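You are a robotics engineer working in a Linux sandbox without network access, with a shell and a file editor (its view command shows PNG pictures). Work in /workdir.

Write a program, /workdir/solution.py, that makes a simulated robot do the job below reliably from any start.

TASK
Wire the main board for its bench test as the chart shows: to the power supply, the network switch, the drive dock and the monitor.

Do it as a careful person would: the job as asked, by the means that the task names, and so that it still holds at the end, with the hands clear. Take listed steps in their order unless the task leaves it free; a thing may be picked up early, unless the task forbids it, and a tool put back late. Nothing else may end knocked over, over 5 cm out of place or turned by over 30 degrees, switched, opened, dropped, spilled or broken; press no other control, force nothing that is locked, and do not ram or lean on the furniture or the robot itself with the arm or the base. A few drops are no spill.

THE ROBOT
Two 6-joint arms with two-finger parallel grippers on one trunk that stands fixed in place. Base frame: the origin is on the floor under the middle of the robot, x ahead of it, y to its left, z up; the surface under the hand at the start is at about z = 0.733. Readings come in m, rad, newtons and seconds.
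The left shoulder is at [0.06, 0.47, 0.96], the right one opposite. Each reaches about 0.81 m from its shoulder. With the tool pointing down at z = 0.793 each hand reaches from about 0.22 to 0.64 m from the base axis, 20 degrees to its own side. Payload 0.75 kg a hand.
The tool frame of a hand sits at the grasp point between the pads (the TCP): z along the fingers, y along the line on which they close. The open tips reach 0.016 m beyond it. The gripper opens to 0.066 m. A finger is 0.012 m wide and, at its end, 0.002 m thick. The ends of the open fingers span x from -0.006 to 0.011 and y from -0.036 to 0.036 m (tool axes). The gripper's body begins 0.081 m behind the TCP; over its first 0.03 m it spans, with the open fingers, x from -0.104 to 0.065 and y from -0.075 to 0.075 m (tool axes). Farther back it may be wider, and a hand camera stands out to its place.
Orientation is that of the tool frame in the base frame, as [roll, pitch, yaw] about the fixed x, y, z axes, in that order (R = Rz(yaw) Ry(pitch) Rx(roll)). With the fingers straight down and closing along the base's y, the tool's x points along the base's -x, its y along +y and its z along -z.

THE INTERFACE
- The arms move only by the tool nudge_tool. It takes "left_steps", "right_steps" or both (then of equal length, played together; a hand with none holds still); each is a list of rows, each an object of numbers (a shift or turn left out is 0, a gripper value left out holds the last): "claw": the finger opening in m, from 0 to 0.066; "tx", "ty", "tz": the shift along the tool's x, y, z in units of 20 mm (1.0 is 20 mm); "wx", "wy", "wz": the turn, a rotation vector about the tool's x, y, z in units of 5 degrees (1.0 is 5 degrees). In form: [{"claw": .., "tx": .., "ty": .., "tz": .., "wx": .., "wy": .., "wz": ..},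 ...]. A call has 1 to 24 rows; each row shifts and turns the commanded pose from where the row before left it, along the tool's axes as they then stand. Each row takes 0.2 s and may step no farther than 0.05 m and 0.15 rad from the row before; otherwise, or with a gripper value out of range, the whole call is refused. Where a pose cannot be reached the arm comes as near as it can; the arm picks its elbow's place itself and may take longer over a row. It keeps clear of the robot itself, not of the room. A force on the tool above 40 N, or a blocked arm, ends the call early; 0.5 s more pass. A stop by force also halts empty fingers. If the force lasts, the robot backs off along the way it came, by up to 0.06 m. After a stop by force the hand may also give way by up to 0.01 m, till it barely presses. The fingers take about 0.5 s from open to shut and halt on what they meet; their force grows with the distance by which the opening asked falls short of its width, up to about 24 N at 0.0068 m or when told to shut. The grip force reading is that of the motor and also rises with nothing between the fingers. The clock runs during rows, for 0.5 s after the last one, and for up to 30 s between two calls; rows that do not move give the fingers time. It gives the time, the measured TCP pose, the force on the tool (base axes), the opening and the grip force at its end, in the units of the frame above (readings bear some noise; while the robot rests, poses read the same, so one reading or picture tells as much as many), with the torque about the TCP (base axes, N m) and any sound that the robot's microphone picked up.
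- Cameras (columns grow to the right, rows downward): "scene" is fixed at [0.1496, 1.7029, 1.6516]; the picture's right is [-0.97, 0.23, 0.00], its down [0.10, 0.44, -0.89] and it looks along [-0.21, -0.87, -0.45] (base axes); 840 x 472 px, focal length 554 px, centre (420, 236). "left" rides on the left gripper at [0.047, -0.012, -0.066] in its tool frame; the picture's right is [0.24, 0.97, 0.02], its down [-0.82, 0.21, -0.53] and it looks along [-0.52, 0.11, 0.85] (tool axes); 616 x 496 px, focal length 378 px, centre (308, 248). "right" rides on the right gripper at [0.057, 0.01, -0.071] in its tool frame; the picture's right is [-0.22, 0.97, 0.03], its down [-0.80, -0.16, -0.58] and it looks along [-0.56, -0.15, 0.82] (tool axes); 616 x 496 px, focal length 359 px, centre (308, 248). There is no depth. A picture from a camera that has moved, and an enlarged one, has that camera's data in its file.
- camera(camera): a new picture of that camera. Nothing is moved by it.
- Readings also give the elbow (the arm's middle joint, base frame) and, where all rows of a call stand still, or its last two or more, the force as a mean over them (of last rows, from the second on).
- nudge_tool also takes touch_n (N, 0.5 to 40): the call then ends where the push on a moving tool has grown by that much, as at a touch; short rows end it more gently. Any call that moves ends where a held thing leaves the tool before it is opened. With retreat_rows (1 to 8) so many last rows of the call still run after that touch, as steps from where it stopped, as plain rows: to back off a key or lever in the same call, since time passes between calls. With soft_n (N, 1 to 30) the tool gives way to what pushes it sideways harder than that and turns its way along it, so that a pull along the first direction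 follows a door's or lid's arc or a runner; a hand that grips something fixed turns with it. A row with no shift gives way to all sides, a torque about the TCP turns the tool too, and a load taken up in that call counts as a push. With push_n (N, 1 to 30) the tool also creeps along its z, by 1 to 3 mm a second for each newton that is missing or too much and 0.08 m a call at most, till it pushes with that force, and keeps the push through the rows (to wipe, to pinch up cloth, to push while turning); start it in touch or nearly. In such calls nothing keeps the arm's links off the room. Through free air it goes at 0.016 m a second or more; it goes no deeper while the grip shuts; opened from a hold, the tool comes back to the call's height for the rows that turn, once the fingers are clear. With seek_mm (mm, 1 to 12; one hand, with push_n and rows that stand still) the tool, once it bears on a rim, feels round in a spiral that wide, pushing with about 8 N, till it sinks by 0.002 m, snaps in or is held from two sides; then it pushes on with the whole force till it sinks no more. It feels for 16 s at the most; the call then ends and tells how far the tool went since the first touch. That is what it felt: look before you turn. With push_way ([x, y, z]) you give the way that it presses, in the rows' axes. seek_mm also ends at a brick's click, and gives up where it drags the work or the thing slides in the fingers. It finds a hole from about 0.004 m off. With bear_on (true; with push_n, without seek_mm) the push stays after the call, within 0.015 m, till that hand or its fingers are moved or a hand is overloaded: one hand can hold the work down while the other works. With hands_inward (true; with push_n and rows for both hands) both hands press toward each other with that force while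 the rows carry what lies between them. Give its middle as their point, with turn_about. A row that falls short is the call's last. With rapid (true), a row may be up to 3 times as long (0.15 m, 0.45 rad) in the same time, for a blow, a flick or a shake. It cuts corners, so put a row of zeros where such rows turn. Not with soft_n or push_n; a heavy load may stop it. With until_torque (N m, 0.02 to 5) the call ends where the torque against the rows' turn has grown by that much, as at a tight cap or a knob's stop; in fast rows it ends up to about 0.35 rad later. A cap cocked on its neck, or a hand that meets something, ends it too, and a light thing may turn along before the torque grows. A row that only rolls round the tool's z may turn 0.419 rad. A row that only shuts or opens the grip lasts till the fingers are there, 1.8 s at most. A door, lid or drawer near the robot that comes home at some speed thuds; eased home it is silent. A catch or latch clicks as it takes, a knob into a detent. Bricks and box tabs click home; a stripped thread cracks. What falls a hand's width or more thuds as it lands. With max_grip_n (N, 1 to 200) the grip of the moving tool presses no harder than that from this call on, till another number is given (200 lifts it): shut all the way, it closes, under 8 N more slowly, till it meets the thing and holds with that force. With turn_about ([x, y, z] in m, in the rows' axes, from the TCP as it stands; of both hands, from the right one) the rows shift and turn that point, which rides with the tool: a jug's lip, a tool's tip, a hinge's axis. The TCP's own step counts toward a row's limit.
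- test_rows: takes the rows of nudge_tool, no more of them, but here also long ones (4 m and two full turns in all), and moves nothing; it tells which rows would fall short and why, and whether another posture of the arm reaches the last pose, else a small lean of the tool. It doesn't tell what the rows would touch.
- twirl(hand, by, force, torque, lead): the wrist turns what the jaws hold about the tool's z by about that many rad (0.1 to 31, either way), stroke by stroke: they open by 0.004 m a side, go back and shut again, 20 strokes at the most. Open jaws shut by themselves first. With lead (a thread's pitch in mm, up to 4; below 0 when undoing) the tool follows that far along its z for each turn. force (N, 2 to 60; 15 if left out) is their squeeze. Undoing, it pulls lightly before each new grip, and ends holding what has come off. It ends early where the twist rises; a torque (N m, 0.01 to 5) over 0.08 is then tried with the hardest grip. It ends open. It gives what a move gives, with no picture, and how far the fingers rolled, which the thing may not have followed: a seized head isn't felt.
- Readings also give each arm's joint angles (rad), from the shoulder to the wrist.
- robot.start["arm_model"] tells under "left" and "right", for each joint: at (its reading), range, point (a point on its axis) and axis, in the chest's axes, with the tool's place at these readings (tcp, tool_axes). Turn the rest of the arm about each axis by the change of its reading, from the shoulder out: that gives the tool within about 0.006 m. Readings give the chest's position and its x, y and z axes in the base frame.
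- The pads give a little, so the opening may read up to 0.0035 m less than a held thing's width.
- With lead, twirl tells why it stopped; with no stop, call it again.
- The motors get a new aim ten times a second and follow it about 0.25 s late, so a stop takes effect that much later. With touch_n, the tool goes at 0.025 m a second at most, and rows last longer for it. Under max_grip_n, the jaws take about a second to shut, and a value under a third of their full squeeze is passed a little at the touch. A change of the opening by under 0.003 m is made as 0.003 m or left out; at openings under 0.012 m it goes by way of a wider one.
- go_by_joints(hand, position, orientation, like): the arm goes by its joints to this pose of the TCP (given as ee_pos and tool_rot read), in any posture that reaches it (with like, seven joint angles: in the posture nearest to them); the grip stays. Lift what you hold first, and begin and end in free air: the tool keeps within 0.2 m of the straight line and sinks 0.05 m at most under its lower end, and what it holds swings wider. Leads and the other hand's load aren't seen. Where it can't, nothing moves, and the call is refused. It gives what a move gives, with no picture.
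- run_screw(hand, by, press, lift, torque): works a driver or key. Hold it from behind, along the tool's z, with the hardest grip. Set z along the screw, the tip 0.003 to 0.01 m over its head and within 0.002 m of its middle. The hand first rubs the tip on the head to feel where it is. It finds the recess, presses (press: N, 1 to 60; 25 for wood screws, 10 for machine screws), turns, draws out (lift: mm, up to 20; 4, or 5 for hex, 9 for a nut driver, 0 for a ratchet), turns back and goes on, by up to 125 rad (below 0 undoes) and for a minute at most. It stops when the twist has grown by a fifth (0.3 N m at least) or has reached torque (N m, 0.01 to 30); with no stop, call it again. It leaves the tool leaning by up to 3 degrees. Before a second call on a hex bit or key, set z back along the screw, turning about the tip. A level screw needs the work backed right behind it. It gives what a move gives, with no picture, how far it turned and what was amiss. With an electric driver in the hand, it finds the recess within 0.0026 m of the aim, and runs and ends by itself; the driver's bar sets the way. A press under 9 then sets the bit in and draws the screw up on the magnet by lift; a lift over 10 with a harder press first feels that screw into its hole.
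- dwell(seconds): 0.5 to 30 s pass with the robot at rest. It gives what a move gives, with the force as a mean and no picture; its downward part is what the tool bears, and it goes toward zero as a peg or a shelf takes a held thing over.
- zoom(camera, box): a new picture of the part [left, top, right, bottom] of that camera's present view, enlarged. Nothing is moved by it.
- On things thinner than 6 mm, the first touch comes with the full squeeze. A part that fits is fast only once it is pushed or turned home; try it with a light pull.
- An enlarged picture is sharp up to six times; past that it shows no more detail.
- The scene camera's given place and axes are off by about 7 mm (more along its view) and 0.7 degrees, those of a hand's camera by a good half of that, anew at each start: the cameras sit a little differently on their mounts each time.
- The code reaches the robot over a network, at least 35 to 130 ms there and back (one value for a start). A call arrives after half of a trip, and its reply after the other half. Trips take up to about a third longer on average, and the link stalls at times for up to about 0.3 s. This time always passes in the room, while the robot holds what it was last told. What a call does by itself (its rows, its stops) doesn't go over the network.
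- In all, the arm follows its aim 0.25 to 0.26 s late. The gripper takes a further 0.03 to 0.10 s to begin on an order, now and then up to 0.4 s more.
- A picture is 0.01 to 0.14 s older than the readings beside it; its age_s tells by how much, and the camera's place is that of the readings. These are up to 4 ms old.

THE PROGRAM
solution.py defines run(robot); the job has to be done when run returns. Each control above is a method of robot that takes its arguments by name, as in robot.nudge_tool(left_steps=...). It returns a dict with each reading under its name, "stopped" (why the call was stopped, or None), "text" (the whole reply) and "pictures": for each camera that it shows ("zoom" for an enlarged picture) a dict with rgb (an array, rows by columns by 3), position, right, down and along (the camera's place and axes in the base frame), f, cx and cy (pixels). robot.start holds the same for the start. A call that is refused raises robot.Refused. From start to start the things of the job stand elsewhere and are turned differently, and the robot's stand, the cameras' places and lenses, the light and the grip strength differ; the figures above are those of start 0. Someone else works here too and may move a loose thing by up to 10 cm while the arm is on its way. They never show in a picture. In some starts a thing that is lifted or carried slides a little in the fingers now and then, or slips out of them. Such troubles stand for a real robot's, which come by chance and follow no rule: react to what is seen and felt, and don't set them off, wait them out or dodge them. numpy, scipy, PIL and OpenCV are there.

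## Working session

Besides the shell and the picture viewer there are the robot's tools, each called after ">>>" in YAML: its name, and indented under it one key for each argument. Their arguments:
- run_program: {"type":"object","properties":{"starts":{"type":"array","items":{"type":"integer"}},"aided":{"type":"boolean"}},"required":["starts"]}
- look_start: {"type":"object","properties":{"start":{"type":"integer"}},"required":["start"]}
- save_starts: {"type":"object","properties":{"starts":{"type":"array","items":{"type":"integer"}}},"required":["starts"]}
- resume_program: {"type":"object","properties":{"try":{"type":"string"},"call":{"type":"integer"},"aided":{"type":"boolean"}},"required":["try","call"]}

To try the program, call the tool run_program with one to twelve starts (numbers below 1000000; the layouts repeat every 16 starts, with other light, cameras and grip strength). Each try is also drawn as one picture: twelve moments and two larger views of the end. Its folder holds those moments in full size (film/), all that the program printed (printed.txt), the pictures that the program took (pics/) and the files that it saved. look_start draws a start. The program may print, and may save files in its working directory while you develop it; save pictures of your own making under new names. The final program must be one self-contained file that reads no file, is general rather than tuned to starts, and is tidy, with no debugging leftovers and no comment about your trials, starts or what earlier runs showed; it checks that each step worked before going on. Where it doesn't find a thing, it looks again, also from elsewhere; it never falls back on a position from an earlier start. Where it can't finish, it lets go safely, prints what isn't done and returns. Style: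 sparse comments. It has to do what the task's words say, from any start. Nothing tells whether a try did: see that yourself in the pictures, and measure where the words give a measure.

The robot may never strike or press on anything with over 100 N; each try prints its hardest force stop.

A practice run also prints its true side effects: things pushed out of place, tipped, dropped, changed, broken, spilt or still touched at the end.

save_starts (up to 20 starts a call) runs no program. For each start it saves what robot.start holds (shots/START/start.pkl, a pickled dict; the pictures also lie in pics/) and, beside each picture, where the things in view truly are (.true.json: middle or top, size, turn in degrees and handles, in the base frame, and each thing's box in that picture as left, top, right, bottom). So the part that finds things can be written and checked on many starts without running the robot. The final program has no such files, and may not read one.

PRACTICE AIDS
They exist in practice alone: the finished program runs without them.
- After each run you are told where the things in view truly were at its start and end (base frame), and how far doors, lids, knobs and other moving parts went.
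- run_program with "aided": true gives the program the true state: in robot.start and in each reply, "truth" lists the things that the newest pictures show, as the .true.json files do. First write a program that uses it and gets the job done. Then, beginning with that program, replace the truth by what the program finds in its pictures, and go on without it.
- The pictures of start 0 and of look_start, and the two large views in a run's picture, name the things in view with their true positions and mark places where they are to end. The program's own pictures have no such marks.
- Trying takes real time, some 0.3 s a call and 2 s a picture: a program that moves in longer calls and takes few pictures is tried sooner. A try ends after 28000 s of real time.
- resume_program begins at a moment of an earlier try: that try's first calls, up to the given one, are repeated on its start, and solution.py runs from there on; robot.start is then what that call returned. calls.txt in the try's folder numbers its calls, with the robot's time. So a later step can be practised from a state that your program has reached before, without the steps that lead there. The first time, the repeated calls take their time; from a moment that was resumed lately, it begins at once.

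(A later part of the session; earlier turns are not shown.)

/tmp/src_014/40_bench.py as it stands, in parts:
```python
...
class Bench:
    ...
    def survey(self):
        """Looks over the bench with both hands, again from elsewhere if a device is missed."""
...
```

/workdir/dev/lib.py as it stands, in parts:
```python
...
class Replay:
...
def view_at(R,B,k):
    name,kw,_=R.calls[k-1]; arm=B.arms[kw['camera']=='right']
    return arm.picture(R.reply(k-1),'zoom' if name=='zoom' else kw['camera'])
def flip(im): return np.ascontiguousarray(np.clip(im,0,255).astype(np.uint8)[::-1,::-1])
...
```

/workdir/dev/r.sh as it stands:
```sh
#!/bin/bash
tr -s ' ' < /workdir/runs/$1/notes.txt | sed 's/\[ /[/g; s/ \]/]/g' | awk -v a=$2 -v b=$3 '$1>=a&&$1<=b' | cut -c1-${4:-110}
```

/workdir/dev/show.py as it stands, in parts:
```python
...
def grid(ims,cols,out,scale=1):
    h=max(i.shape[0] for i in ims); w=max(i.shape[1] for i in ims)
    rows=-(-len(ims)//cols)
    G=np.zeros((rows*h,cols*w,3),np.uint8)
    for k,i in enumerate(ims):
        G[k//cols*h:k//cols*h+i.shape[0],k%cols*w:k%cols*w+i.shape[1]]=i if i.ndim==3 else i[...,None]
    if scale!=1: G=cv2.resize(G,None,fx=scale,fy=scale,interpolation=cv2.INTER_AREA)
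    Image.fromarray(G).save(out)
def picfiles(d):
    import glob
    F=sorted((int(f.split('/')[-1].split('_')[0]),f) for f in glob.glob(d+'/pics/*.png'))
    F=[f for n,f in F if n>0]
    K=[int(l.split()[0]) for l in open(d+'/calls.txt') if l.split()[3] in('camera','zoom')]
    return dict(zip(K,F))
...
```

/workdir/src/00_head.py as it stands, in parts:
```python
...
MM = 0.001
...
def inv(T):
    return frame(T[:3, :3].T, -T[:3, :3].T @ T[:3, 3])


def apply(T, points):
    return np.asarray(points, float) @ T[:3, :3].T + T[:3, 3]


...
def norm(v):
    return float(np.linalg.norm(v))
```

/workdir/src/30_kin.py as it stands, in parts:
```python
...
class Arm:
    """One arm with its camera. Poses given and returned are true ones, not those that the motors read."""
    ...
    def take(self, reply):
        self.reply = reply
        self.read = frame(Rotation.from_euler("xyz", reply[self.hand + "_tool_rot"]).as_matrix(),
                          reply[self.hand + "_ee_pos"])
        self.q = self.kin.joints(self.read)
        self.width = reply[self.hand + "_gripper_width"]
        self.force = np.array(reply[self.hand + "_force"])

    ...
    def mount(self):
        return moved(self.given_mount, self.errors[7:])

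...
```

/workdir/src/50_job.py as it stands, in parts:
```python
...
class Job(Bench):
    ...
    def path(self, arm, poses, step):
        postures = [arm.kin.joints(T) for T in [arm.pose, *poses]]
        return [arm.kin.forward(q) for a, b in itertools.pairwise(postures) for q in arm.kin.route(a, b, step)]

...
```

```bash
cd /workdir && python3 dev/s.py $(ls runs | grep ^018) | cut -c1-170
```

```text
## 018_start2
36 board-yellow looks:1 L25/0.1 found:board [10.5 14.8 hold:18 line:4 f:18x31N d-8.6 dev[3 -1 -1] @145 SETBACK the plug did not go home
154 board-yellow looks:1 L25/0.1 hold:18 line:3 f:17x27N d0.2 dev[3 -2 -2] !: snap
237 switch-yellow looks:1 L20/0.0 found:switch [-0.6 0.5 @338 SETBACK the switch is not seen from in front of its socket
344 switch-yellow looks:1 L20/0.0 @351 SETBACK the plug is no longer where it was seen
352 switch-yellow looks:1 L20/0.0 @361 SETBACK the plug is no longer where it was seen
362 board-blue looks:1 L40/2.8 @371 SETBACK the plug is no longer where it was seen
372 board-blue looks:1 L35/2.9 @380 SETBACK the plug is no longer where it was seen
381 board-blue looks:1 L40/2.7 @389 SETBACK the plug is no longer where it was seen
390 dock-blue looks:1 R20/0.0 line:3 f:17x29N d2. dev[0 4 -2]
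462 supply-red looks:1 L30/0.4 found:supply [0.1 -0.2 @610 SETBACK the supply is not seen from in front of its socket
616 supply-red looks:5 L10/13.2> @632 SETBACK the plug is no longer where it was seen
633 monitor-white looks:2 R25/1.5 line:3 f:16x22N d0.8 dev[2 1 -0] !: snap
725 supply-red looks:3 L30/0.4 @738 SETBACK the plug is no longer where it was seen
739 switch-yellow looks:1 L20/0.0 @748 SETBACK the plug is no longer where it was seen
749 switch-yellow looks:1 L20/0.0 @756 SETBACK the plug is no longer where it was seen
757 board-red looks:7 L25/0.1 hold:17 line:4 f:18x26N d1.2 dev[1 -1 -1] !: snap
876 board-blue looks:1 R40/2.9 found:board [-10.1 -17.5 hold:18 line:3 f:18x29N d3.7 dev[-6 -16 -2] !: snap
1009 board-white looks:1 R15/0.9 @1061 SETBACK a lead is caught
1066 board-white looks:1 R20/0.0 @1075 SETBACK the plug is no longer where it was seen
1076 board-white looks:1 R20/0.0 @1084 SETBACK the plug is no longer where it was seen
1085 supply-red looks:7 L30/0.4 @1104 SETBACK the plug is no longer where it was seen
1105 supply-red looks:6 L30/0.4 @1173 SETBACK a lead is caught
1179 board-white looks:1 R20/0.0 @1188 SETBACK the plug is no longer where it was seen
1189 board-white looks:1 R20/0.0 @1197 SETBACK the plug is no longer where it was seen
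1213 found again board [10.5 14.6 -0.7 0.1 0.1 1.5]
1219 switch-yellow looks:1 L20/0.0 @1227 SETBACK the plug is no longer where it was seen
1228 supply-red looks:1 @1231 SETBACK the plug lies where it cannot be taken
1231 board-white looks:1 R25/0.2 @1238 SETBACK the plug is no longer where it was seen
1239 switch-yellow looks:1 L20/0.0 @1248 SETBACK the plug is no longer where it was seen
1249 supply-red looks:1 @1252 SETBACK the plug lies where it cannot be taken
1252 board-white looks:1 R25/0.2 @1259 SETBACK the plug is no longer where it was seen
1277 dock-blue R20/0.0 f:15x31N d0.7 dev[0 4 -2] !: stopped in row 1 (right hand): the force on 
1317 switch-yellow looks:1 L20/0.0 @1330 SETBACK the plug is no longer where it was seen
1331 switch-yellow looks:1 L20/0.0 @1340 SETBACK the plug is no longer where it was seen
1341 supply-red looks:1 @1344 SETBACK the plug lies where it cannot be taken
1344 supply-red looks:1 @1346 SETBACK the plug lies where it cannot be taken
1346 board-white looks:1 R25/0.2 @1353 SETBACK the plug is no longer where it was seen
1354 board-white looks:1 R25/0.2 @1362 SETBACK the plug is no longer where it was seen
1381 PLUGGED 5 dict_values([2, 9, 4, 2, 9, 1, 1, 9])
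wmo 1.00 0.2 | bdo 0.85 -1.9 | bbo 0.80 0.6 | ybo 0.99 -0.3 | rbo 1.00 -0.1 | wmo 0.99 0.2 | bdo 0.91 -2.3 | bbo 0.99 -0.1 | ybo 0.97 -0.1 | rbo 1.00 -0.1 | wmo 0.99 0.2 
## 018_start3
36 board-yellow looks:1 L20/0.0 hold:19 line:3 f:26x23N d1.2 dev[19 -4 -8] !: snap
134 switch-yellow looks:1 L20/0.0 line:3 f:17x26N d1.4 dev[10 -6 0] !: snap
202 board-blue looks:1 R30/1.0 hold:19 line:3 f:31x30N d1.6 dev[25 -3 -5] !: stopped in row 1 (right hand): the force on 
323 monitor-white looks:2 R20/0.8 line:4 f:15x14N d0.1 dev[23 6 -4] !: snap
407 board-red looks:1 L20/0.0 hold:18 line:3 f:13x14N d-0.1 dev[26 -4 -5] !: snap
515 supply-red looks:1 L25/1.9 found:supply [-1.5 0.3 @675 SETBACK the supply is no longer where it was
684 supply-red looks:1 L30/3.1 found:supply [0.4 0.2 @974 SETBACK the supply is not seen from in front of its socket !: left hand out of reach, approached as far as left 
980 supply-red looks:1 L25/5.3 @996 SETBACK the fingers did not get down beside the plug
998 supply-red looks:1 L10/6.2 @1022 SETBACK the fingers did not get down beside the plug
1023 supply-red looks:1 L10/6.1 @1047 SETBACK the fingers did not get down beside the plug
1048 clear-board-white looks:1 R30/6.8>
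1079 dock-blue looks:1 R20/0.0 line:5 f:27x23N d-1.1 dev[35 7 -2] !: stopped in row 1 (right hand): the force on  @1167 SETBACK the plug did not go home
1174 dock-blue looks:1 R20/0.0 !: stopped in row 2 (right hand): the held thin @1203 SETBACK the arm was stopped on its way
1205 dock-blue looks:1 R20/0.0 found:dock [-47.3 -2.4 line:3 f:28x30N d1.7 dev[43 8 -4] !: snap pull:2x1N d1.6 dev[36 6 -2]
1315 board-white looks:1 R20/0.0 found:board [-53.4 71.3 @1375 SETBACK a lead is caught
1380 board-white looks:1 L20/0.0 @1410 SETBACK the board is no longer where it was
1415 board-white looks:1 L20/0.0 @1445 SETBACK the board is no longer where it was
1451 board-white looks:1 L20/0.0 @1478 SETBACK the board is no longer where it was
1484 board-white looks:1 L20/0.0 @1513 SETBACK the board is no longer where it was
1540 found again switch [-8. 25.6 -1.2 0. 0. -9.9]
1543 supply-red looks:1 L25/5.5 !: left hand out of reach, approached as far as left hand out of reach, approached as far as left hand out of reach, approached as far as 
1557 board-white looks:2 L20/0.0 @1595 SETBACK the board is no longer where it was
1601 supply-red looks:1 L25/5.7 !: left hand out of reach, approached as far as left hand out of reach, approached as far as left hand out of reach, approached as far as 
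1615 board-white looks:1 L20/0.0 @1646 SETBACK the board is no longer where it was
1673 supply-red looks:1 L10/6.0 @1704 SETBACK the supply is no longer where it was
1710 supply-red looks:1 L25/2.0 @1735 SETBACK the supply is no longer where it was
1744 board-white looks:1 L20/0.0 @1772 SETBACK the plug is not seen in the fingers
1778 board-white looks:1 L25/0.1 @1811 SETBACK the board is no longer where it was
1839 PLUGGED 6 dict_values([1, 1, 1, 1, 1, 9, 3, 9])
wmo 0.99 -0.8 | bdo 0.99 0.1 | bbo 0.97 -0.9 | ybo 0.96 -0. | rbo 0.98 -0.7 | ysw 1.00 0.4 | wmo 1.00 -0.6 | bdo 0.99 -0.1 | bbo 0.99 -1. | ybo 0.96 0.1 | rbo 0.98 -0.7 |
## 018_start4
36 switch-yellow looks:1 L25/0.2 line:7 f:23x21N d1.4 dev[11 -20 7] !: snap
123 board-blue looks:2 R20/0.0 hold:18 line:3 f:15x22N d1.4 dev[0 -0 -0] !: snap
208 board-yellow looks:1 R25/0.1 line:3 f:20x32N d-2. dev[3 2 -1] @279 SETBACK the plug did not go home !: stopped in row 4 (right hand): the force on 
286 board-yellow looks:16 @327 SETBACK its plug was not found
327 board-yellow looks:16 @365 SETBACK its plug was not found
365 monitor-white looks:1 R20/1.8 line:3 f:14x17N d0.6 dev[19 5 -3] !: snap
426 board-yellow looks:16 @463 SETBACK its plug was not found
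463 board-yellow looks:16 @499 SETBACK its plug was not found
499 dock-blue looks:2 R20/0.0 line:3 f:10x15N d1.6 dev[7 2 -1] !: snap
561 board-white looks:1 R15/0.1 @611 SETBACK a lead is caught
617 board-white looks:1 R20/0.0 @662 SETBACK a lead is caught
667 board-white looks:1 R20/0.0 @678 SETBACK the fingers did not close on the plug's sides
680 board-white looks:1 R20/0.0 @687 SETBACK the plug is no longer where it was seen
688 board-white looks:2 R20/0.0 @708 SETBACK a lead is caught
714 clear-board-yellow looks:12 R40/8.1> @747 SETBACK the plug is no longer where it was seen
748 board-red looks:1 L20/0.5 @835 SETBACK the board was not found
840 board-red looks:2 R25/0.4 @850 SETBACK the plug is no longer where it was seen
851 board-red looks:1 R25/0.4 found:board [-48.5 1.2 line:3 f:24x13N d-5.3 dev[28 12 -10] @957 SETBACK the plug did not go home
963 supply-red looks:1 L30/0.4 found:supply [0.2 -0.1 @1345 SETBACK the supply is not seen from in front of its socket
1351 supply-red looks:1 L30/0.4 @1359 SETBACK the plug is no longer where it was seen
1360 supply-red looks:1 L30/0.4 @1367 SETBACK the plug is no longer where it was seen
1368 board-red looks:1 L25/0.4 @1381 SETBACK the plug is not seen in the fingers
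1386 board-red looks:7 L25/0.4 hold:18 line:4 f:17x19N d0.1 dev[21 6 -7] !: snap
1506 supply-red looks:1 L30/0.4 @1513 SETBACK the plug is no longer where it was seen
1514 supply-red looks:1 L30/0.4 @1521 SETBACK the plug is no longer where it was seen found:monitor [-7.6 17.6
1547 supply-red looks:1 L30/0.4 @1553 SETBACK the plug is no longer where it was seen
1554 board-white looks:1 R20/0.0 hold:18 line:3 f:18x18N d0.2 dev[41 6 0] !: snap
1653 board-yellow looks:16 @1694 SETBACK its plug was not found
1694 board-yellow looks:16 @1734 SETBACK its plug was not found
1734 supply-red looks:1 L30/0.4 @1740 SETBACK the plug is no longer where it was seen
1762 board-yellow looks:16 @1802 SETBACK its plug was not found
1802 board-yellow looks:16 @1842 SETBACK its plug was not found
1842 supply-red looks:1 L30/0.4 @1848 SETBACK the plug is no longer where it was seen
1849 supply-red looks:1 L30/0.4 @1856 SETBACK the plug is no longer where it was seen
1879 PLUGGED 6 dict_values([1, 1, 9, 1, 1, 6, 5, 9])
wmo 0.97 0.1 | bdo 0.97 -0.3 | bbo 0.99 -0.7 | rbo 0.97 -0. | ysw 0.94 -0.6 | wmo 0.99 -0.5 | bdo 0.97 -0.5 | wbo 1.00 0.1 | bbo 0.99 -1. | rbo 0.98 -0.6 | ysw 0.99 -0.6 
## 018_start5
36 board-yellow looks:1 L20/0.0 hold:18 line:3 f:25x22N d-0.5 dev[18 -4 -8] !: snap stopped in row 1 (left hand): the force on t
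145 switch-yellow looks:1 L20/0.0 line:4 f:14x18N d0.2 dev[2 -2 0] !: snap
212 board-red looks:1 L10/0.6 hold:19 line:7 f:20x26N d1.7 dev[19 -2 -7] !: snap
326 supply-red looks:1 L25/0.4 found:supply [0.3 0.3 line:3 f:16x21N d-3.1 dev[8 -1 2] !: snap
586 monitor-white looks:1 R20/0.0 line:6 f:14x20N d0.4 dev[2 0 -0] !: snap
662 board-blue looks:1 R20/1.8 hold:17 line:3 f:24x19N d0.2 dev[22 -3 -6] !: snap
777 dock-blue looks:1 R20/0.0 line:4 f:17x20N d0.7 dev[8 6 -3] !: snap
850 board-white looks:1 R20/0.0 hold:19 @899 SETBACK the board is no longer where it was
906 board-white looks:1 R20/0.0 hold:19 @959 SETBACK the board is no longer where it was
966 board-white looks:1 R20/0.0 hold:19 @1016 SETBACK the board is no longer where it was
1023 board-white looks:1 R20/0.0 hold:19 @1076 SETBACK the board is no longer where it was
1083 board-white looks:1 R20/0.0 hold:18 @1131 SETBACK the board is no longer where it was
1163 board-white looks:1 R20/0.0 hold:18 @1212 SETBACK the board is no longer where it was
1219 board-white looks:1 R20/0.0 hold:18 @1268 SETBACK the board is no longer where it was
1300 board-white looks:1 R20/0.0 hold:19 @1348 SETBACK the board is no longer where it was
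1356 board-white looks:1 R20/0.0 hold:19 @1404 SETBACK the board is no longer where it was
1437 PLUGGED 7 dict_values([1, 1, 1, 1, 1, 1, 1, 9])
wmo 0.99 0.1 | bdo 0.97 0.1 | bbo 0.93 -0. | ybo 0.93 -0.2 | rbo 0.97 0.1 | ysw 1.00 0.3 | rsu 1.00 0.1 | wmo 0.99 0. | bdo 1.00 -0. | bbo 0.91 0. | ybo 0.91 -0.2 | rbo 0
## 018_start7
36 board-blue looks:2 R40/3.3 hold:19 line:4 f:29x30N d0.8 dev[16 4 4] !: snap
153 dock-blue looks:1 R20/0.0 line:3 f:29x26N d2. dev[55 -2 1] !: stopped in row 1 (right hand): the force on  pull:7x4N d1.9 dev[35 -10 3]
272 supply-red looks:1 L30/0.8 found:supply [-1. -0.4 @558 SETBACK the supply is not seen from in front of its socket
563 switch-yellow looks:1 L20/0.0 found:switch [0.3 -0. @651 SETBACK the switch is not seen from in front of its socket
656 supply-red looks:7 L30/0.4 found:supply [0.4 -0.1 @940 SETBACK the supply is not seen from in front of its socket
946 supply-red looks:1 L30/0.4 found:supply [-0.4 -0. @1226 SETBACK the supply is not seen from in front of its socket
1232 board-white looks:1 R30/0.4 @1265 SETBACK the plug is not seen in the fingers
1271 board-white looks:1 R30/0.4 @1292 SETBACK the plug is not seen in the fingers
1297 board-white looks:1 R30/0.4 @1320 SETBACK the plug is not seen in the fingers
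1325 monitor-white looks:7 R25/0.4 line:3 f:18x33N d-3.7 dev[5 0 -0] @1410 SETBACK the plug did not go home
1416 monitor-white looks:1 R25/0.5 line:3 f:15x28N d-0. dev[6 0 -0]
1477 board-yellow looks:1 L35/3.9 hold:19 line:3 f:14x16N d3.2 dev[16 2 3] !: snap
1582 switch-yellow looks:1 L20/0.0 line:3 f:22x32N d-2.8 dev[18 -15 6] @1656 SETBACK the plug did not go home
1663 switch-yellow looks:1 L20/0.0 @1670 SETBACK the plug is no longer where it was seen
1671 switch-yellow looks:2 L20/0.0 @1680 SETBACK the plug is no longer where it was seen
1681 switch-yellow looks:1 L20/0.0 @1688 SETBACK the plug is no longer where it was seen
1689 board-red looks:1 L25/0.1 hold:18 line:9 f:16x17N d-0. dev[16 3 3] !: snap
1812 supply-red looks:1 L30/0.4 found:supply [0.9 -0.3 @2100 SETBACK the supply is not seen from in front of its socket
2105 supply-red looks:1 L30/0.4 found:supply [-1. 0.5 @2386 SETBACK the supply is not seen from in front of its socket
2392 board-white looks:1 R25/0.4 hold:19 line:8 f:17x32N d-3.5 dev[16 4 3] @2497 SETBACK the plug did not go home
2505 board-white looks:1 R25/0.5 hold:19 line:9 f:16x21N d-3.7 dev[16 4 4] @2602 SETBACK the plug did not go home
2629 monitor-white R25/0.5 f:11x25N d1. dev[5 0 -0] !: snap
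2660 switch-yellow looks:1 L20/0.0 found:switch [0.1 0. @2738 SETBACK the switch is not seen from in front of its socket
2744 supply-red looks:1 L30/0.4 found:supply [0.9 0.3 @3031 SETBACK the supply is not seen from in front of its socket
3036 board-white looks:1 R25/0.4 hold:18 line:5 f:18x32N d-3.8 dev[16 4 3] @3129 SETBACK the plug did not go home
3138 switch-yellow looks:1 L20/0.0 line:4 f:29x31N d-1.9 dev[17 -13 10] @3233 SETBACK the plug did not go home
3240 supply-red looks:1 L30/0.4 found:supply [-0.1 -0. @3532 SETBACK the supply is not seen from in front of its socket
3537 board-white looks:1 R30/0.4 @3567 SETBACK the plug is not seen in the fingers
3591 switch-yellow looks:2 L20/0.0 @3599 SETBACK the plug is no longer where it was seen
3600 switch-yellow looks:3 L20/0.0 @3611 SETBACK the plug is no longer where it was seen
3612 supply-red looks:1 L30/0.4 found:supply [1. 0.5 @3767 SETBACK a lead is caught
3775 supply-red looks:1 L30/0.4 @3825 SETBACK a lead is caught
3833 board-white looks:1 R25/0.4 hold:18 line:10 f:15x32N d-5.2 dev[16 4 3] @3939 SETBACK the plug did not go home
3948 board-white looks:1 R25/0.5 hold:19 line:3 f:19x31N d-6. dev[16 4 4] @4043 SETBACK the plug did not go home
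4071 PLUGGED 5 dict_values([1, 1, 9, 9, 9, 3, 1, 1])
wmo 1.00 -4.8 | bdo 0.99 -0.1 | bbo 0.99 -0.2 | ybo 0.90 -0.3 | rbo 0.98 0. | wmo 1.00 -0.3 | bdo 0.97 -0.2 | bbo 1.00 -0.5 | ybo 0.91 -0.2 | rbo 1.00 0.3 | wmo 1.00 -0.4
## 018_start8
36 board-yellow looks:1 L20/0.0 hold:19 line:4 f:21x21N d0.5 dev[25 -3 -11] !: snap
137 switch-yellow looks:1 L20/0.0 line:3 f:26x32N d0.4 dev[34 -7 3]
222 board-blue looks:1 L30/0.4 line:4 f:18x23N d1.5 dev[36 -15 -5] !: snap
302 dock-blue looks:1 R35/5.5 line:3 f:23x18N d0.1 dev[3 -1 1] !: snap stopped in row 1 (right hand): the force on 
388 board-red looks:1 L10/0.4 hold:17 line:5 f:15x23N d1.5 dev[36 -13 -5] !: snap
490 supply-red looks:1 L25/1.8 @551 SETBACK the supply is no longer where it was
561 supply-red looks:1 L25/1.6 line:11 f:76x19N d-4.7 dev[159 141 -1] @790 SETBACK the plug slipped out of the fingers
792 supply-red looks:16 @827 SETBACK its plug was not found
827 board-white looks:1 @829 SETBACK the plug lies where it cannot be taken
829 board-white looks:1 @831 SETBACK the plug lies where it cannot be taken
831 board-white looks:1 @833 SETBACK the plug lies where it cannot be taken
833 monitor-white looks:1 R30/0.4 line:3 f:13x15N d0.4 dev[4 2 -0] !: snap
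909 supply-red looks:7 @924 SETBACK the plug lies where it cannot be taken
924 supply-red looks:16 @956 SETBACK its plug was not found
956 board-white looks:1 @960 SETBACK the plug lies where it cannot be taken
960 board-white looks:1 @962 SETBACK the plug lies where it cannot be taken
1003 found again switch [11.1 25.4 1.3 -0.2 -0.3 -9.2]
1006 supply-red looks:7 @1020 SETBACK the plug lies where it cannot be taken
1020 board-white looks:1 @1023 SETBACK the plug lies where it cannot be taken
1023 supply-red looks:6 @1036 SETBACK the plug lies where it cannot be taken
1036 board-white looks:1 @1039 SETBACK the plug lies where it cannot be taken
1079 supply-red looks:9 @1097 SETBACK the plug lies where it cannot be taken
1097 supply-red looks:16 @1130 SETBACK its plug was not found
1130 board-white looks:1 @1132 SETBACK the plug lies where it cannot be taken
1132 board-white looks:1 @1134 SETBACK the plug lies where it cannot be taken
1175 PLUGGED 6 dict_values([1, 1, 1, 1, 1, 9, 9, 1])
wmo 0.97 0.1 | bdo 1.00 -0.8 | ysw 0.96 0.2 | wmo 0.97 -0.2 | bdo 1.00 -0.7 | ysw 0.94 0.3 | wmo 0.97 0.1 | bdo 1.00 -0.7 | ysw 0.96 0.2
```

```bash
cd /workdir; dev/r.sh 018_start2 250 280 100; dev/r.sh 018_start2 470 500 100;  dev/r.sh 018_start7 283 310 100; dev/r.sh 018_start5 860 899 100; dev/r.sh 018_start3 1390 1410 100; cat dev/pics.py
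```

```text
251 in hand 0.42 [1.4 2.3 -1.2 1.1 -3.3 1.7]
264 in hand 0.50 [1.5 1.1 -0.9 0.8 -2.6 1.2]
267 in hand 0.50 [-0.4 -0. 0.2 0.2 1.2 0.4]
270 in hand 0.54 [-0.4 -0. 0.2 -0.1 1. 0.3]
470 lying 0.99 [-1.1 -0.2 0. 0. -0.8 -0.6]
473 lying 0.99 [0.7 0. -0. -0. -1.5 -0.]
475 down [-0.1 -0.2 -0.7 -0.2 -0.2 -0.3]
476 width -1.58
478 in hand 0.66 [-1.2 -0.1 -0.3 -0.1 -0.1 -0.3]
284 lying 1.00 [0.3 -0.1 0.2 0. -0.5 0.2]
286 down [-0.8 -0.5 0.6 -0.2 0.1 -0.4]
287 width -0.98
289 in hand 0.65 [1.1 -0.3 0.1 0. -0.1 -1.]
294 tow [1.52 -2.96 2.66] [2.19 1.83 -0.06]
862 down [-0.5 -0.3 0.2 -0. 0.1 0.1]
863 width -1.12
865 in hand 0.88 [0.3 -0. 0.1 0.3 -0.3 0.1]
873 tow [0.99 3.17 3.13] [2.57 23.51 2.35]
878 in hand 0.79 [0.2 0.1 1.1 0.7 -3.2 0.4]
878 panel 8 [-1.6 -1.2 0.9 0. 0. -0.]
880 hold 3.80 [14.94 27.9 13.67] [0.65 0.77 1.4 0.76 0.43 -1.03]
897 pressing 19.34 1.95 [-0.9 1.3 0.8 -0.3 -0.2 -0.5] [-7.4 6.6 25.5]
899 in hand 0.85 [-0.2 -0.1 -0.9 -0.1 2.8 -0.4]
899 SETBACK the board is no longer where it was
1393 lying 0.99 [-0.1 0.3 0.4 0.2 0.4 0.3]
1395 down [0.2 0.1 -0.4 -0. 0.2 -0.]
1396 width -1.16
1398 in hand 0.75 [2.2 0.1 1.1 0.1 -4.6 0.1]
1405 tow [1.41 3.49 0.06] [-2.03 9.78 -1.25]
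1406 in hand 0.70 [-0.1 0.1 0. 0.4 1.1 0.5]
1406 panel 8 [1. 0.2 -0.2 -0. -0. -0.]
1407 tow [3.04 -0.54 2.28] [3.44 -12.78 -8.41]
1410 in hand 0.73 [-0. -0.1 0. -0.3 -0.2 -0.2]
1410 SETBACK the board is no longer where it was
import sys,glob,numpy as np,cv2
from PIL import Image
from show import grid,picfiles
d=sys.argv[1]; want=eval(sys.argv[2]); ims=[]
for k,f in picfiles(d).items():
    if k in want:
        im=np.array(Image.open(f).convert('RGB')); im=np.ascontiguousarray(im if 'scene' in f else im[::-1,::-1])
        cv2.putText(im,str(k),(5,28),0,1,(255,255,0),2); ims.append(im)
grid(ims,int(sys.argv[3]),'v/a.png',float(sys.argv[4]))
```

```bash
cd /workdir && cat > dev/pp.py <<'EOF'
# python3 dev/pp.py RUN cols scale start:call,call ...
import sys,glob,os,numpy as np,cv2
from PIL import Image
from show import grid,picfiles
ims=[]
if os.path.exists('v/a.png'): os.remove('v/a.png')
for a in sys.argv[4:]:
    s,ks=a.split(':'); F=picfiles(f'runs/{sys.argv[1]}_start{s}')
    for k in map(int,ks.split(',')):
        k=min(j for j in F if j>=k); im=np.ascontiguousarray(np.array(Image.open(F[k]).convert('RGB'))[::-1,::-1]); im=cv2.resize(im,(616,496))
        cv2.putText(im,f'{s}:{k}',(5,28),0,1,(0,255,0),2); ims.append(im)
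grid(ims,int(sys.argv[2]),'v/a.png',float(sys.argv[3]))
EOF
dev/r.sh 018_start2 480 545 100 | head -8; sed -n '480,486p' runs/018_start2/calls.txt; dev/r.sh 018_start7 295 400 100 | head; python3 dev/pp.py 018 4 0.62 2:251,264,267,480 7:295,590 5:878,899 3:1410,675 8:551 7:1265
```

```text
521 in hand 0.66 [0.3 0.1 0.1 -0.1 -0.8 0.8]
524 in hand 0.68 [-0.7 -0.1 0.3 -0. 0.7 -0.6]
527 in hand 0.69 [0.3 -0. -0.1 -0.1 -0.3 0.2]
545 found again supply [-1.1 -0.1 0. 0. 0. 0.2]
480 473.5 s nudge_tool
481 474.5 s nudge_tool
482 475.4 s nudge_tool
483 476.5 s nudge_tool
484 477.4 s nudge_tool
485 478.4 s nudge_tool
486 479.3 s nudge_tool
340 in hand 0.70 [1.6 -0.3 -0.6 0.1 -1.4 1.1]
343 in hand 0.72 [0.5 -0.1 -0.3 0. -0.2 0.1]
346 in hand 0.75 [-0.4 0.1 0.2 0. 0. 0.]
386 found again supply [2.2 -0.4 0. 0. 0. -0.2]
```

View /workdir/v/a.png

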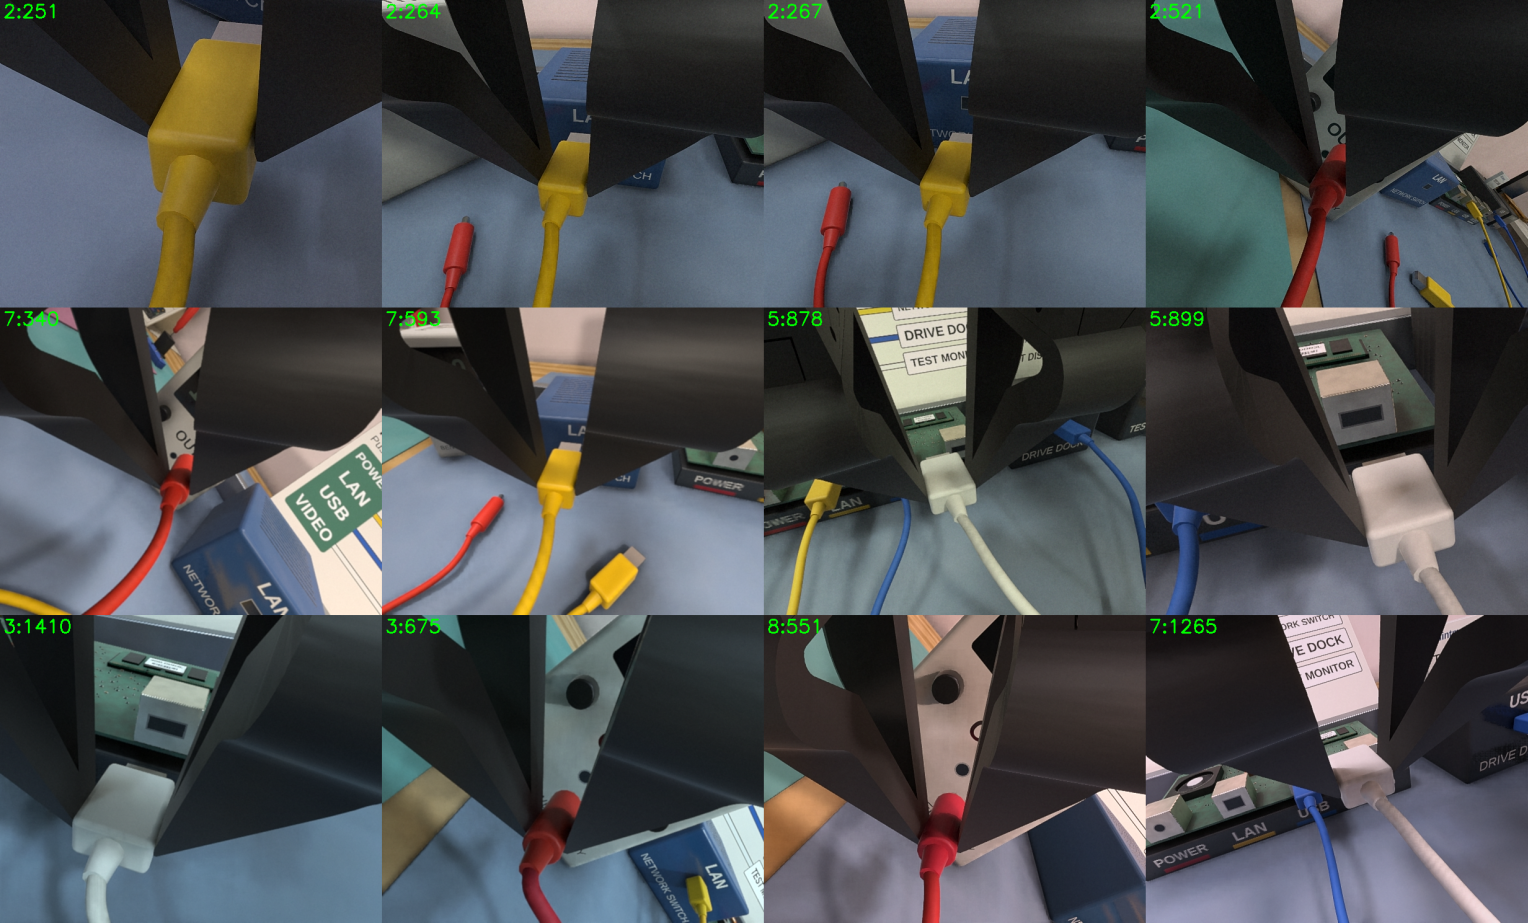

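```bash
cd /workdir/dev && cat > t.py <<'EOF'
exec(open('lib.py').read())
os.chdir('/workdir')
class R: pass
for s in range(20):
    R.start=pickle.load(open(f'shots/{s}/start.pkl','rb'))
    print(s,*['%s along %s f %.0f'%((a.given_mount[:3,3]/MM).round().astype(int),a.given_mount[:3,2].round(2),a.lens.f) for a in (Arm(R,'left'),Arm(R,'right'))])
EOF
python3 t.py
```

```text
0 [ 47 -12 -66] along [-0.52  0.11  0.85] f 378 [ 56  10 -72] along [-0.56 -0.15  0.82] f 359
1 [ 53  -9 -72] along [-0.62  0.22  0.75] f 371 [ 51  12 -71] along [-0.62 -0.2   0.76] f 365
2 [ 52 -16 -71] along [-0.55  0.2   0.81] f 389 [ 47  16 -67] along [-0.63 -0.19  0.75] f 406
3 [ 46  -7 -66] along [-0.58  0.13  0.81] f 354 [ 48  13 -68] along [-0.64 -0.13  0.76] f 327
4 [ 49 -12 -65] along [-0.61  0.2   0.77] f 364 [ 53  19 -71] along [-0.56 -0.09  0.82] f 374
5 [ 54  -8 -67] along [-0.64  0.16  0.75] f 385 [ 52  11 -73] along [-0.55 -0.15  0.82] f 331
6 [ 54 -14 -72] along [-0.6   0.17  0.78] f 388 [ 49  10 -69] along [-0.62 -0.19  0.76] f 337
7 [ 47 -18 -69] along [-0.55  0.12  0.83] f 328 [ 49  20 -71] along [-0.52 -0.12  0.84] f 389
8 [ 53  -8 -72] along [-0.55  0.2   0.81] f 348 [ 53   9 -71] along [-0.63 -0.18  0.76] f 392
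9 [ 57 -13 -71] along [-0.53  0.07  0.85] f 327 [ 56  11 -71] along [-0.55 -0.14  0.82] f 329
10 [ 54 -20 -69] along [-0.65  0.11  0.76] f 329 [ 53  11 -73] along [-0.62 -0.09  0.78] f 355
11 [ 55 -15 -71] along [-0.5   0.2   0.84] f 405 [ 49  15 -72] along [-0.54 -0.2   0.82] f 402
12 [ 51 -19 -72] along [-0.56  0.17  0.81] f 332 [ 53  16 -69] along [-0.62 -0.1   0.78] f 331
13 [ 51 -17 -69] along [-0.54  0.1   0.83] f 366 [ 51  13 -69] along [-0.62 -0.18  0.76] f 320
14 [ 57 -18 -72] along [-0.57  0.2   0.79] f 404 [ 49   8 -68] along [-0.58 -0.21  0.78] f 339
15 [ 56 -12 -68] along [-0.53  0.2   0.83] f 397 [ 44  18 -69] along [-0.62 -0.19  0.76] f 390
16 [ 57  -9 -72] along [-0.54  0.11  0.83] f 324 [ 51   9 -72] along [-0.53 -0.09  0.84] f 336
17 [ 49 -13 -66] along [-0.55  0.18  0.82] f 401 [ 54  10 -69] along [-0.54 -0.16  0.83] f 397
18 [ 49 -11 -69] along [-0.55  0.08  0.83] f 336 [ 53  12 -72] along [-0.53 -0.14  0.84] f 394
19 [ 51 -15 -71] along [-0.57  0.21  0.8 ] f 385 [ 47   9 -68] along [-0.57 -0.15  0.81] f 368
```

```bash
cd /workdir/dev && cat > t.py <<'EOF'
exec(open('lib.py').read())
os.chdir('/workdir')
def hidden(cam,pts,opening):
    z=np.arange(15,-60,-1.5)[:,None]*MM
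    u=(z-cam[2])/(pts[:,2]-cam[2])
    x,y=np.moveaxis(cam[:2]+u[...,None]*(pts-cam)[:,:2],-1,0)/MM
    up=15-z/MM; y=abs(y)-opening/2/MM
    return ((u>0)&(u<1)&(x>-2.2-0.33*up)&(x<7.8+0.2*up)&(y>0)&(y<1.5+0.445*up)).any(axis=0)
ims=[]
for s,ks in ((2,[251,264,351,371,1075,521]),(7,[1265,1670]),(5,[878,899]),(4,[1359,687])):
    R=Replay(f'runs/018_start{s}'); f=f'/tmp/J018_{s}.pkl'
    J=Job(R)
    if not os.path.exists(f):
        J.survey(); pickle.dump(([a.errors for a in J.arms],J.table,J.scale,J.panels),open(f,'wb'))
    (J.arms[0].errors,J.arms[1].errors),J.table,J.scale,J.panels=pickle.load(open(f,'rb'))
    for k in ks:
        v=view_at(R,J,k); a=v.arm
        w=[c[2][a.hand+'_gripper_width'] for c in R.calls[:k] if a.hand+'_gripper_width' in c[2]][-1]
        H,W=v.grey.shape; uu,vv=np.meshgrid(np.arange(0,W,3),np.arange(0,H,3))
        p=np.c_[uu.ravel(),vv.ravel(),np.ones(uu.size)]@np.linalg.inv(v.K).T*0.3
        m=cv2.resize(hidden(a.mount[:3,3],apply(a.mount,p),w).reshape(uu.shape).astype(np.uint8),(W,H))
        im=(255*(v.rgb/255)**0.6).astype(np.uint8); im[cv2.morphologyEx(m,cv2.MORPH_GRADIENT,np.ones((3,3)))>0]=(0,255,0)
        im=cv2.resize(flip(im),(616,496)); cv2.putText(im,f'{s}:{k}',(5,28),0,1,(0,255,0),2); ims.append(im)
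grid(ims,4,'v/a.png',0.62)
EOF
rm -f ../v/a.png; python3 t.py
```

```text
(no output)
```

View /workdir/v/a.png

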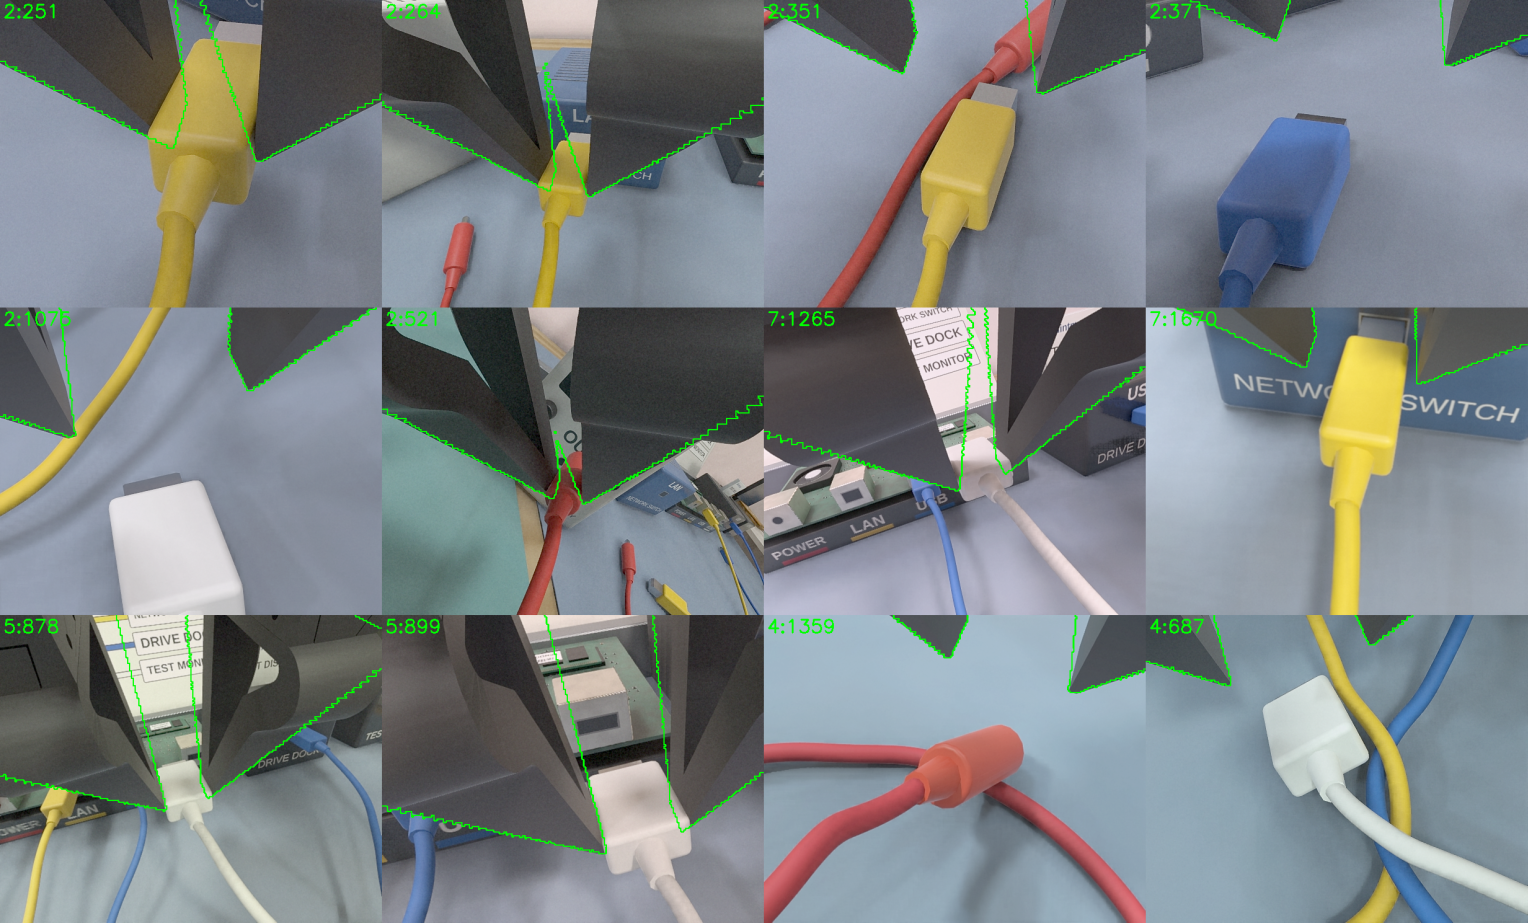

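```bash
cd /workdir && dev/r.sh 018_start2 1009 1066 90 | grep -v "lying\|down\|width"; dev/r.sh 018_start3 1315 1380 90| grep -v "lying\|down\|width"; dev/r.sh 018_start4 561 667 90| grep -v "lying\|down\|width"; python3 dev/pp.py 018 3 0.7 2:1010,1067 3:1316 4:562,618,668
```

```text
1009 ===== board white
1012 white [('0.45', '(350 -203 743.5 h61.7)'), ('0.02', '(530 -488 745.0 h130.2)'), ('0.0
1012 plan right cost 0.94 pitch 15.00 open 32.62 
1022 in hand 0.68 [1.2 -0.3 -0. -0.4 0.4 -0.3]
1045 in hand 0.75 [0.2 -0.1 -0.2 -0.6 -0.3 0.1]
1049 in hand 0.68 [0.4 -0.1 -0.3 -0. -0.7 0.4]
1052 in hand 0.67 [-0.1 0. 0.1 -0. 0.3 -0.2]
1060 tow [-7.06 7.14 0.99] [-8.8 17.52 12.39]
1061 SETBACK a lead is caught
1066 ===== board white
1315 ===== board white
1318 white [('0.21', '(380 -230 751.8 h-103.3)')]
1318 plan right cost 0.05 pitch 20.00 open 31.86 
1328 in hand 0.49 [4.1 -0.9 -1.4 -0.7 -6.5 0.6]
1352 in hand 0.84 [-3.2 0.6 2.2 -0.4 5.7 -1.2]
1357 in hand 0.83 [0.2 -0. -0.2 0.1 0.3 0.1]
1360 in hand 0.82 [0. 0. 0.1 0.2 -0.2 0.1]
1368 tow [-3.23 4.54 2.45] [-8.52 15.98 15.8]
1369 found again board [-53.4 71.3 -0.4 0. 0. -14.6]
1370 tow [-1.18 2.99 2.4] [0.45 8.03 -20.23]
1371 tow [-1.15 3.07 2.18] [-0.73 11.02 -17.83]
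1372 tow [-2.44 4.05 2.94] [-0.7 11.11 -18.05]
1373 tow [-2.6 4.13 1.85] [-1.99 12.08 -17.29]
1374 tow [-5.2 5.69 2.71] [-2.16 12.16 -18.38]
1375 SETBACK a lead is caught
1380 ===== board white
561 ===== board white
564 white [('0.41', '(469 -241 751.2 h32.7)')]
564 plan right cost 0.11 pitch 15.00 open 32.46 
576 in hand 0.67 [0.1 0.1 -0.3 -0.5 -0.2 0.7]
582 tow [3.07 -0.6 0.78] [3.85 7.82 0.12]
592 in hand 0.54 [0.6 -0.2 1.5 -0.4 -5.6 0.4]
595 in hand 0.60 [-0.1 0.2 -0.2 0.1 0.8 0.2]
598 in hand 0.64 [-0.2 0.1 0.1 0.1 0.1 0.1]
609 tow [-2.56 4.92 3.54] [1.77 16.63 3.27]
610 tow [-3.12 6.07 3.6] [-1.92 19.69 3.99]
611 SETBACK a lead is caught
617 ===== board white
620 white [('0.12', '(453 -82 751.1 h23.5)')]
620 plan right cost 0.00 pitch 20.00 open 32.46 
632 in hand 0.80 [3.5 -0.4 0.9 0. -7.2 -0.2]
642 in hand 0.53 [0. 0.4 2.3 -1.2 -6.5 1.2]
645 in hand 0.67 [0.3 0. -0.8 0.2 1.3 0.1]
648 in hand 0.73 [-0.2 0.1 0.2 0.3 0.2 -0.1]
660 tow [-2.54 4.54 5.26] [-0.66 17.45 4.66]
661 tow [-4.52 7.67 5.95] [-1.96 19.48 5.44]
662 SETBACK a lead is caught
667 ===== board white
```

View /workdir/v/a.png

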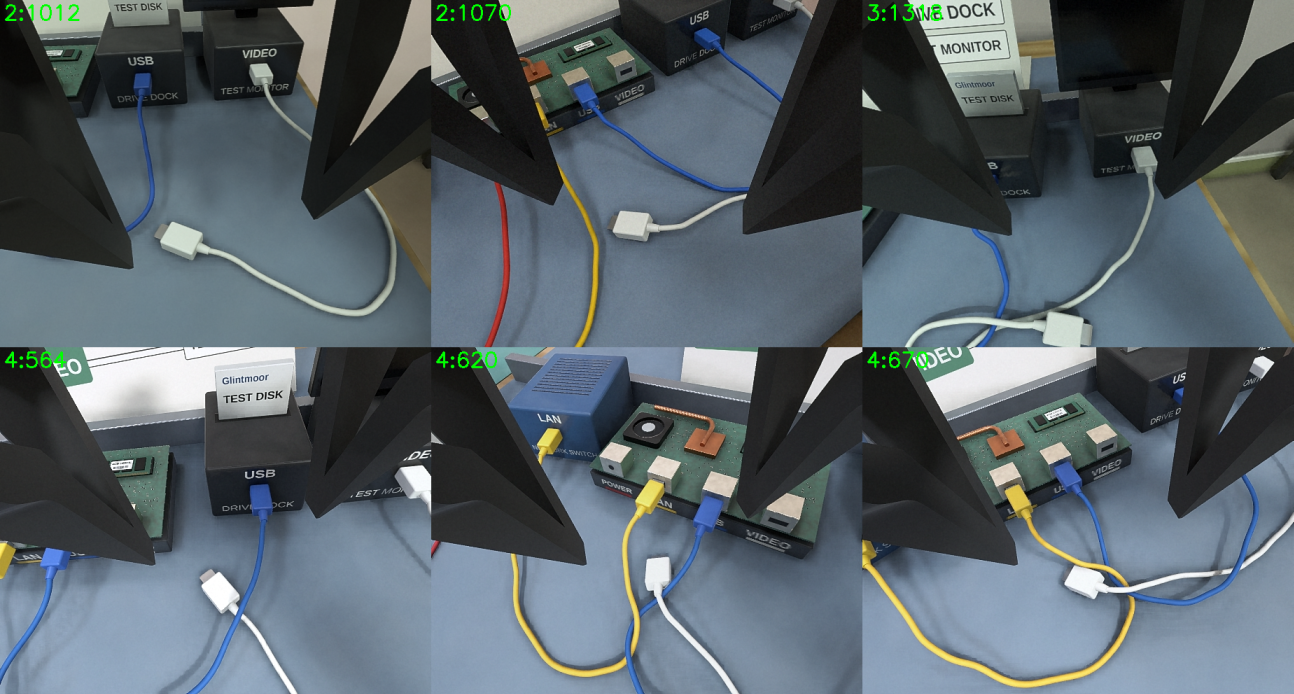

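```bash
cd /workdir/dev && cat > mv.py <<'EOF'
import pickle,sys,numpy as np
for d in sys.argv[1:]:
    start,calls,_=pickle.load(open(f'/workdir/runs/{d}/log.pkl','rb')); last={}
    for k,(n,kw,r) in enumerate(calls):
        T=r.get('truth') if n in('camera','zoom') else None
        T=T['things'] if isinstance(T,dict) else T
        for t in T or []:
            if 'plug' in t['name'] or 'lead' in t['name'] or 'card' in t['name'] or 'centre' not in t: continue
            c=np.r_[t['centre'][:2],t.get('yaw',0)/1000]*1000
            if t['name'] in last and np.linalg.norm((c-last[t['name']][1])[:2])>12: print(d,t['name'],last[t['name']][0],k+1,last[t['name']][1],c)
            last[t['name']]=(k+1,c)
EOF
python3 mv.py $(ls ../runs | grep '^018\|^014') | head -40; cd ..; dev/r.sh 018_start3 1150 1260 130 | grep -v "lying\|down\|width\|line" | head -40
```

```text
018_start3 network switch 585 640 [565. 238. -85.] [557. 250. -94.]
018_start3 main board test rig 528 671 [582.  32. -85.] [ 528.   80. -100.]
018_start3 drive dock 1167 1180 [ 594. -145.  -88.] [ 547. -150.  -90.]
018_start4 main board test rig 279 292 [609. -95. -90.] [574. -84. -92.]
018_start4 main board test rig 704 717 [574. -84. -92.] [562. -89. -86.]
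018_start7 network switch 1656 1666 [610. 220. -76.] [562. 204. -74.]
018_start7 network switch 3233 3243 [609. 225. -73.] [559. 204. -71.]
018_start8 main board test rig 728 809 [647. 118. -84.] [ 597.  161. -111.]
018_start8 silver screw 932 1008 [711. 742. -84.] [708. 764. -84.]
1151 f 12 [-14 -6 2] 0.83 7 [-5.7 0.2 -0.1 -0.1 -0.2] dev [34.3 5.5 -2.9] slip -0.14 side -0.25
1153 f 14 [-21 -10 1] 0.82 7 [-5.7 0.2 -0.1 -0.1 -0.2] dev [34.1 5.4 -2.9] slip -0.14 side -0.34
1155 f 16 [-26 -11 2] 0.83 7 [-5.7 0.2 -0.1 0. -0.1] dev [34.3 5.4 -3.] slip -0.14 side -0.42
1157 f 18 [-25 -11 1] 0.83 7 [-5.5 0.1 -0.1 0. -0.1] dev [34.4 5.1 -2.8] slip -0.15 side -0.47
1159 f 20 [-24 -10 2] 0.82 7 [-5.5 0.1 -0.1 0. -0.2] dev [34.5 5.2 -2.8] slip -0.16 side -0.46
1161 f 22 [-22 -8 1] 0.82 7 [-5.4 0.2 -0.1 0.1 -0.] dev [34.8 5.1 -2.8] slip -0.18 side -0.47
1163 f 24 [-34 -16 2] 0.82 7 [-5.4 0.2 -0.1 0.2 0.] dev [34.7 5.1 -2.8] slip -0.18 side -0.52
1165 f 22 [-18 -5 8] 0.86 8 [-0.7 0.4 -0.2 -1. -1.2] dev [35. 5.8 -2.4] slip -2.15 side -0.58
1166 ! stopped in row 1 (right hand): the force on the tool passed its limit at 40 N (the readings are from after the stop); the c
1167 f 23 [10 6 3] 0.88 7 [-1.1 0.4 -0.1 -0.4 -1.] dev [35.3 7.2 -1.7] slip -2.01 side -0.29
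1167 SETBACK the plug did not go home
1174 ===== dock blue
1180 blue [('0.20', '(471 -149 749.4 h8.9)')]
1180 plan right cost 0.00 pitch 20.00 open 28.06 
1192 in hand 0.89 [-0.2 -0.5 -0.1 -1.6 1. -0.5]
1195 in hand 0.83 [-1.4 0.1 0.6 -0.5 1.9 -0.6]
1198 in hand 0.67 [0.7 -0.1 -0.2 0.2 -0.8 0.3]
1201 in hand 0.78 [-0.7 0. 0.2 -0.1 0.4 -0.3]
1203 ! stopped in row 2 (right hand): the held thing left the tool; the commanded pose is now the measured one
1203 SETBACK the arm was stopped on its way
1205 ===== dock blue
1211 blue [('0.18', '(470 -122 749.9 h25.3)')]
1211 plan right cost 0.00 pitch 20.00 open 28.06 
1221 in hand 0.81 [1.6 -0.7 -0.5 0.5 -0.5 -0.4]
1226 in hand 0.75 [-1.8 0.5 1. 0. 1.7 -0.2]
1229 in hand 0.69 [0.5 -0. -0. 0.5 -0.6 0.3]
1232 in hand 0.72 [-0.7 -0. 0.2 -0.5 0.6 -0.5]
1239 found again dock [-47.3 -2.4 0.1 -0.1 -0.2 -1.6]
1245 in hand 0.75 [0.7 -0. -0.4 -0.1 -0. 0.3]
1245 panel 9 [0.6 -0. 0.2 0.1 0.1 0.3]
1248 in hand 0.83 [1. -0.2 -0.5 0.1 -1.2 0.1]
1250 in hand 0.83 [-0. -0. -0. -0.1 0.1 0.]
1254 f 0 [-6 -4 2] 0.79 12 [-7.8 0.1 -0.5 -0. 0.2] dev [0.2 0.1 0.2] slip -0.16 side 0.00
1256 f 1 [-6 -6 1] 0.80 12 [-7. -0.1 -0.2 0. -0.1] dev [0. -0.2 0.1] slip -0.13 side -0.05
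1258 f 2 [-6 -5 0] 0.76 13 [-6.5 0.2 -0.2 -0. 0.1] dev [0.8 0.1 0.] slip -0.16 side -0.05
1260 f 3 [-8 -5 2] 0.77 13 [-6.4 0.2 -0.3 -0.1 0.3] dev [1.4 0.4 -0.1] slip -0.17 side -0.15
```

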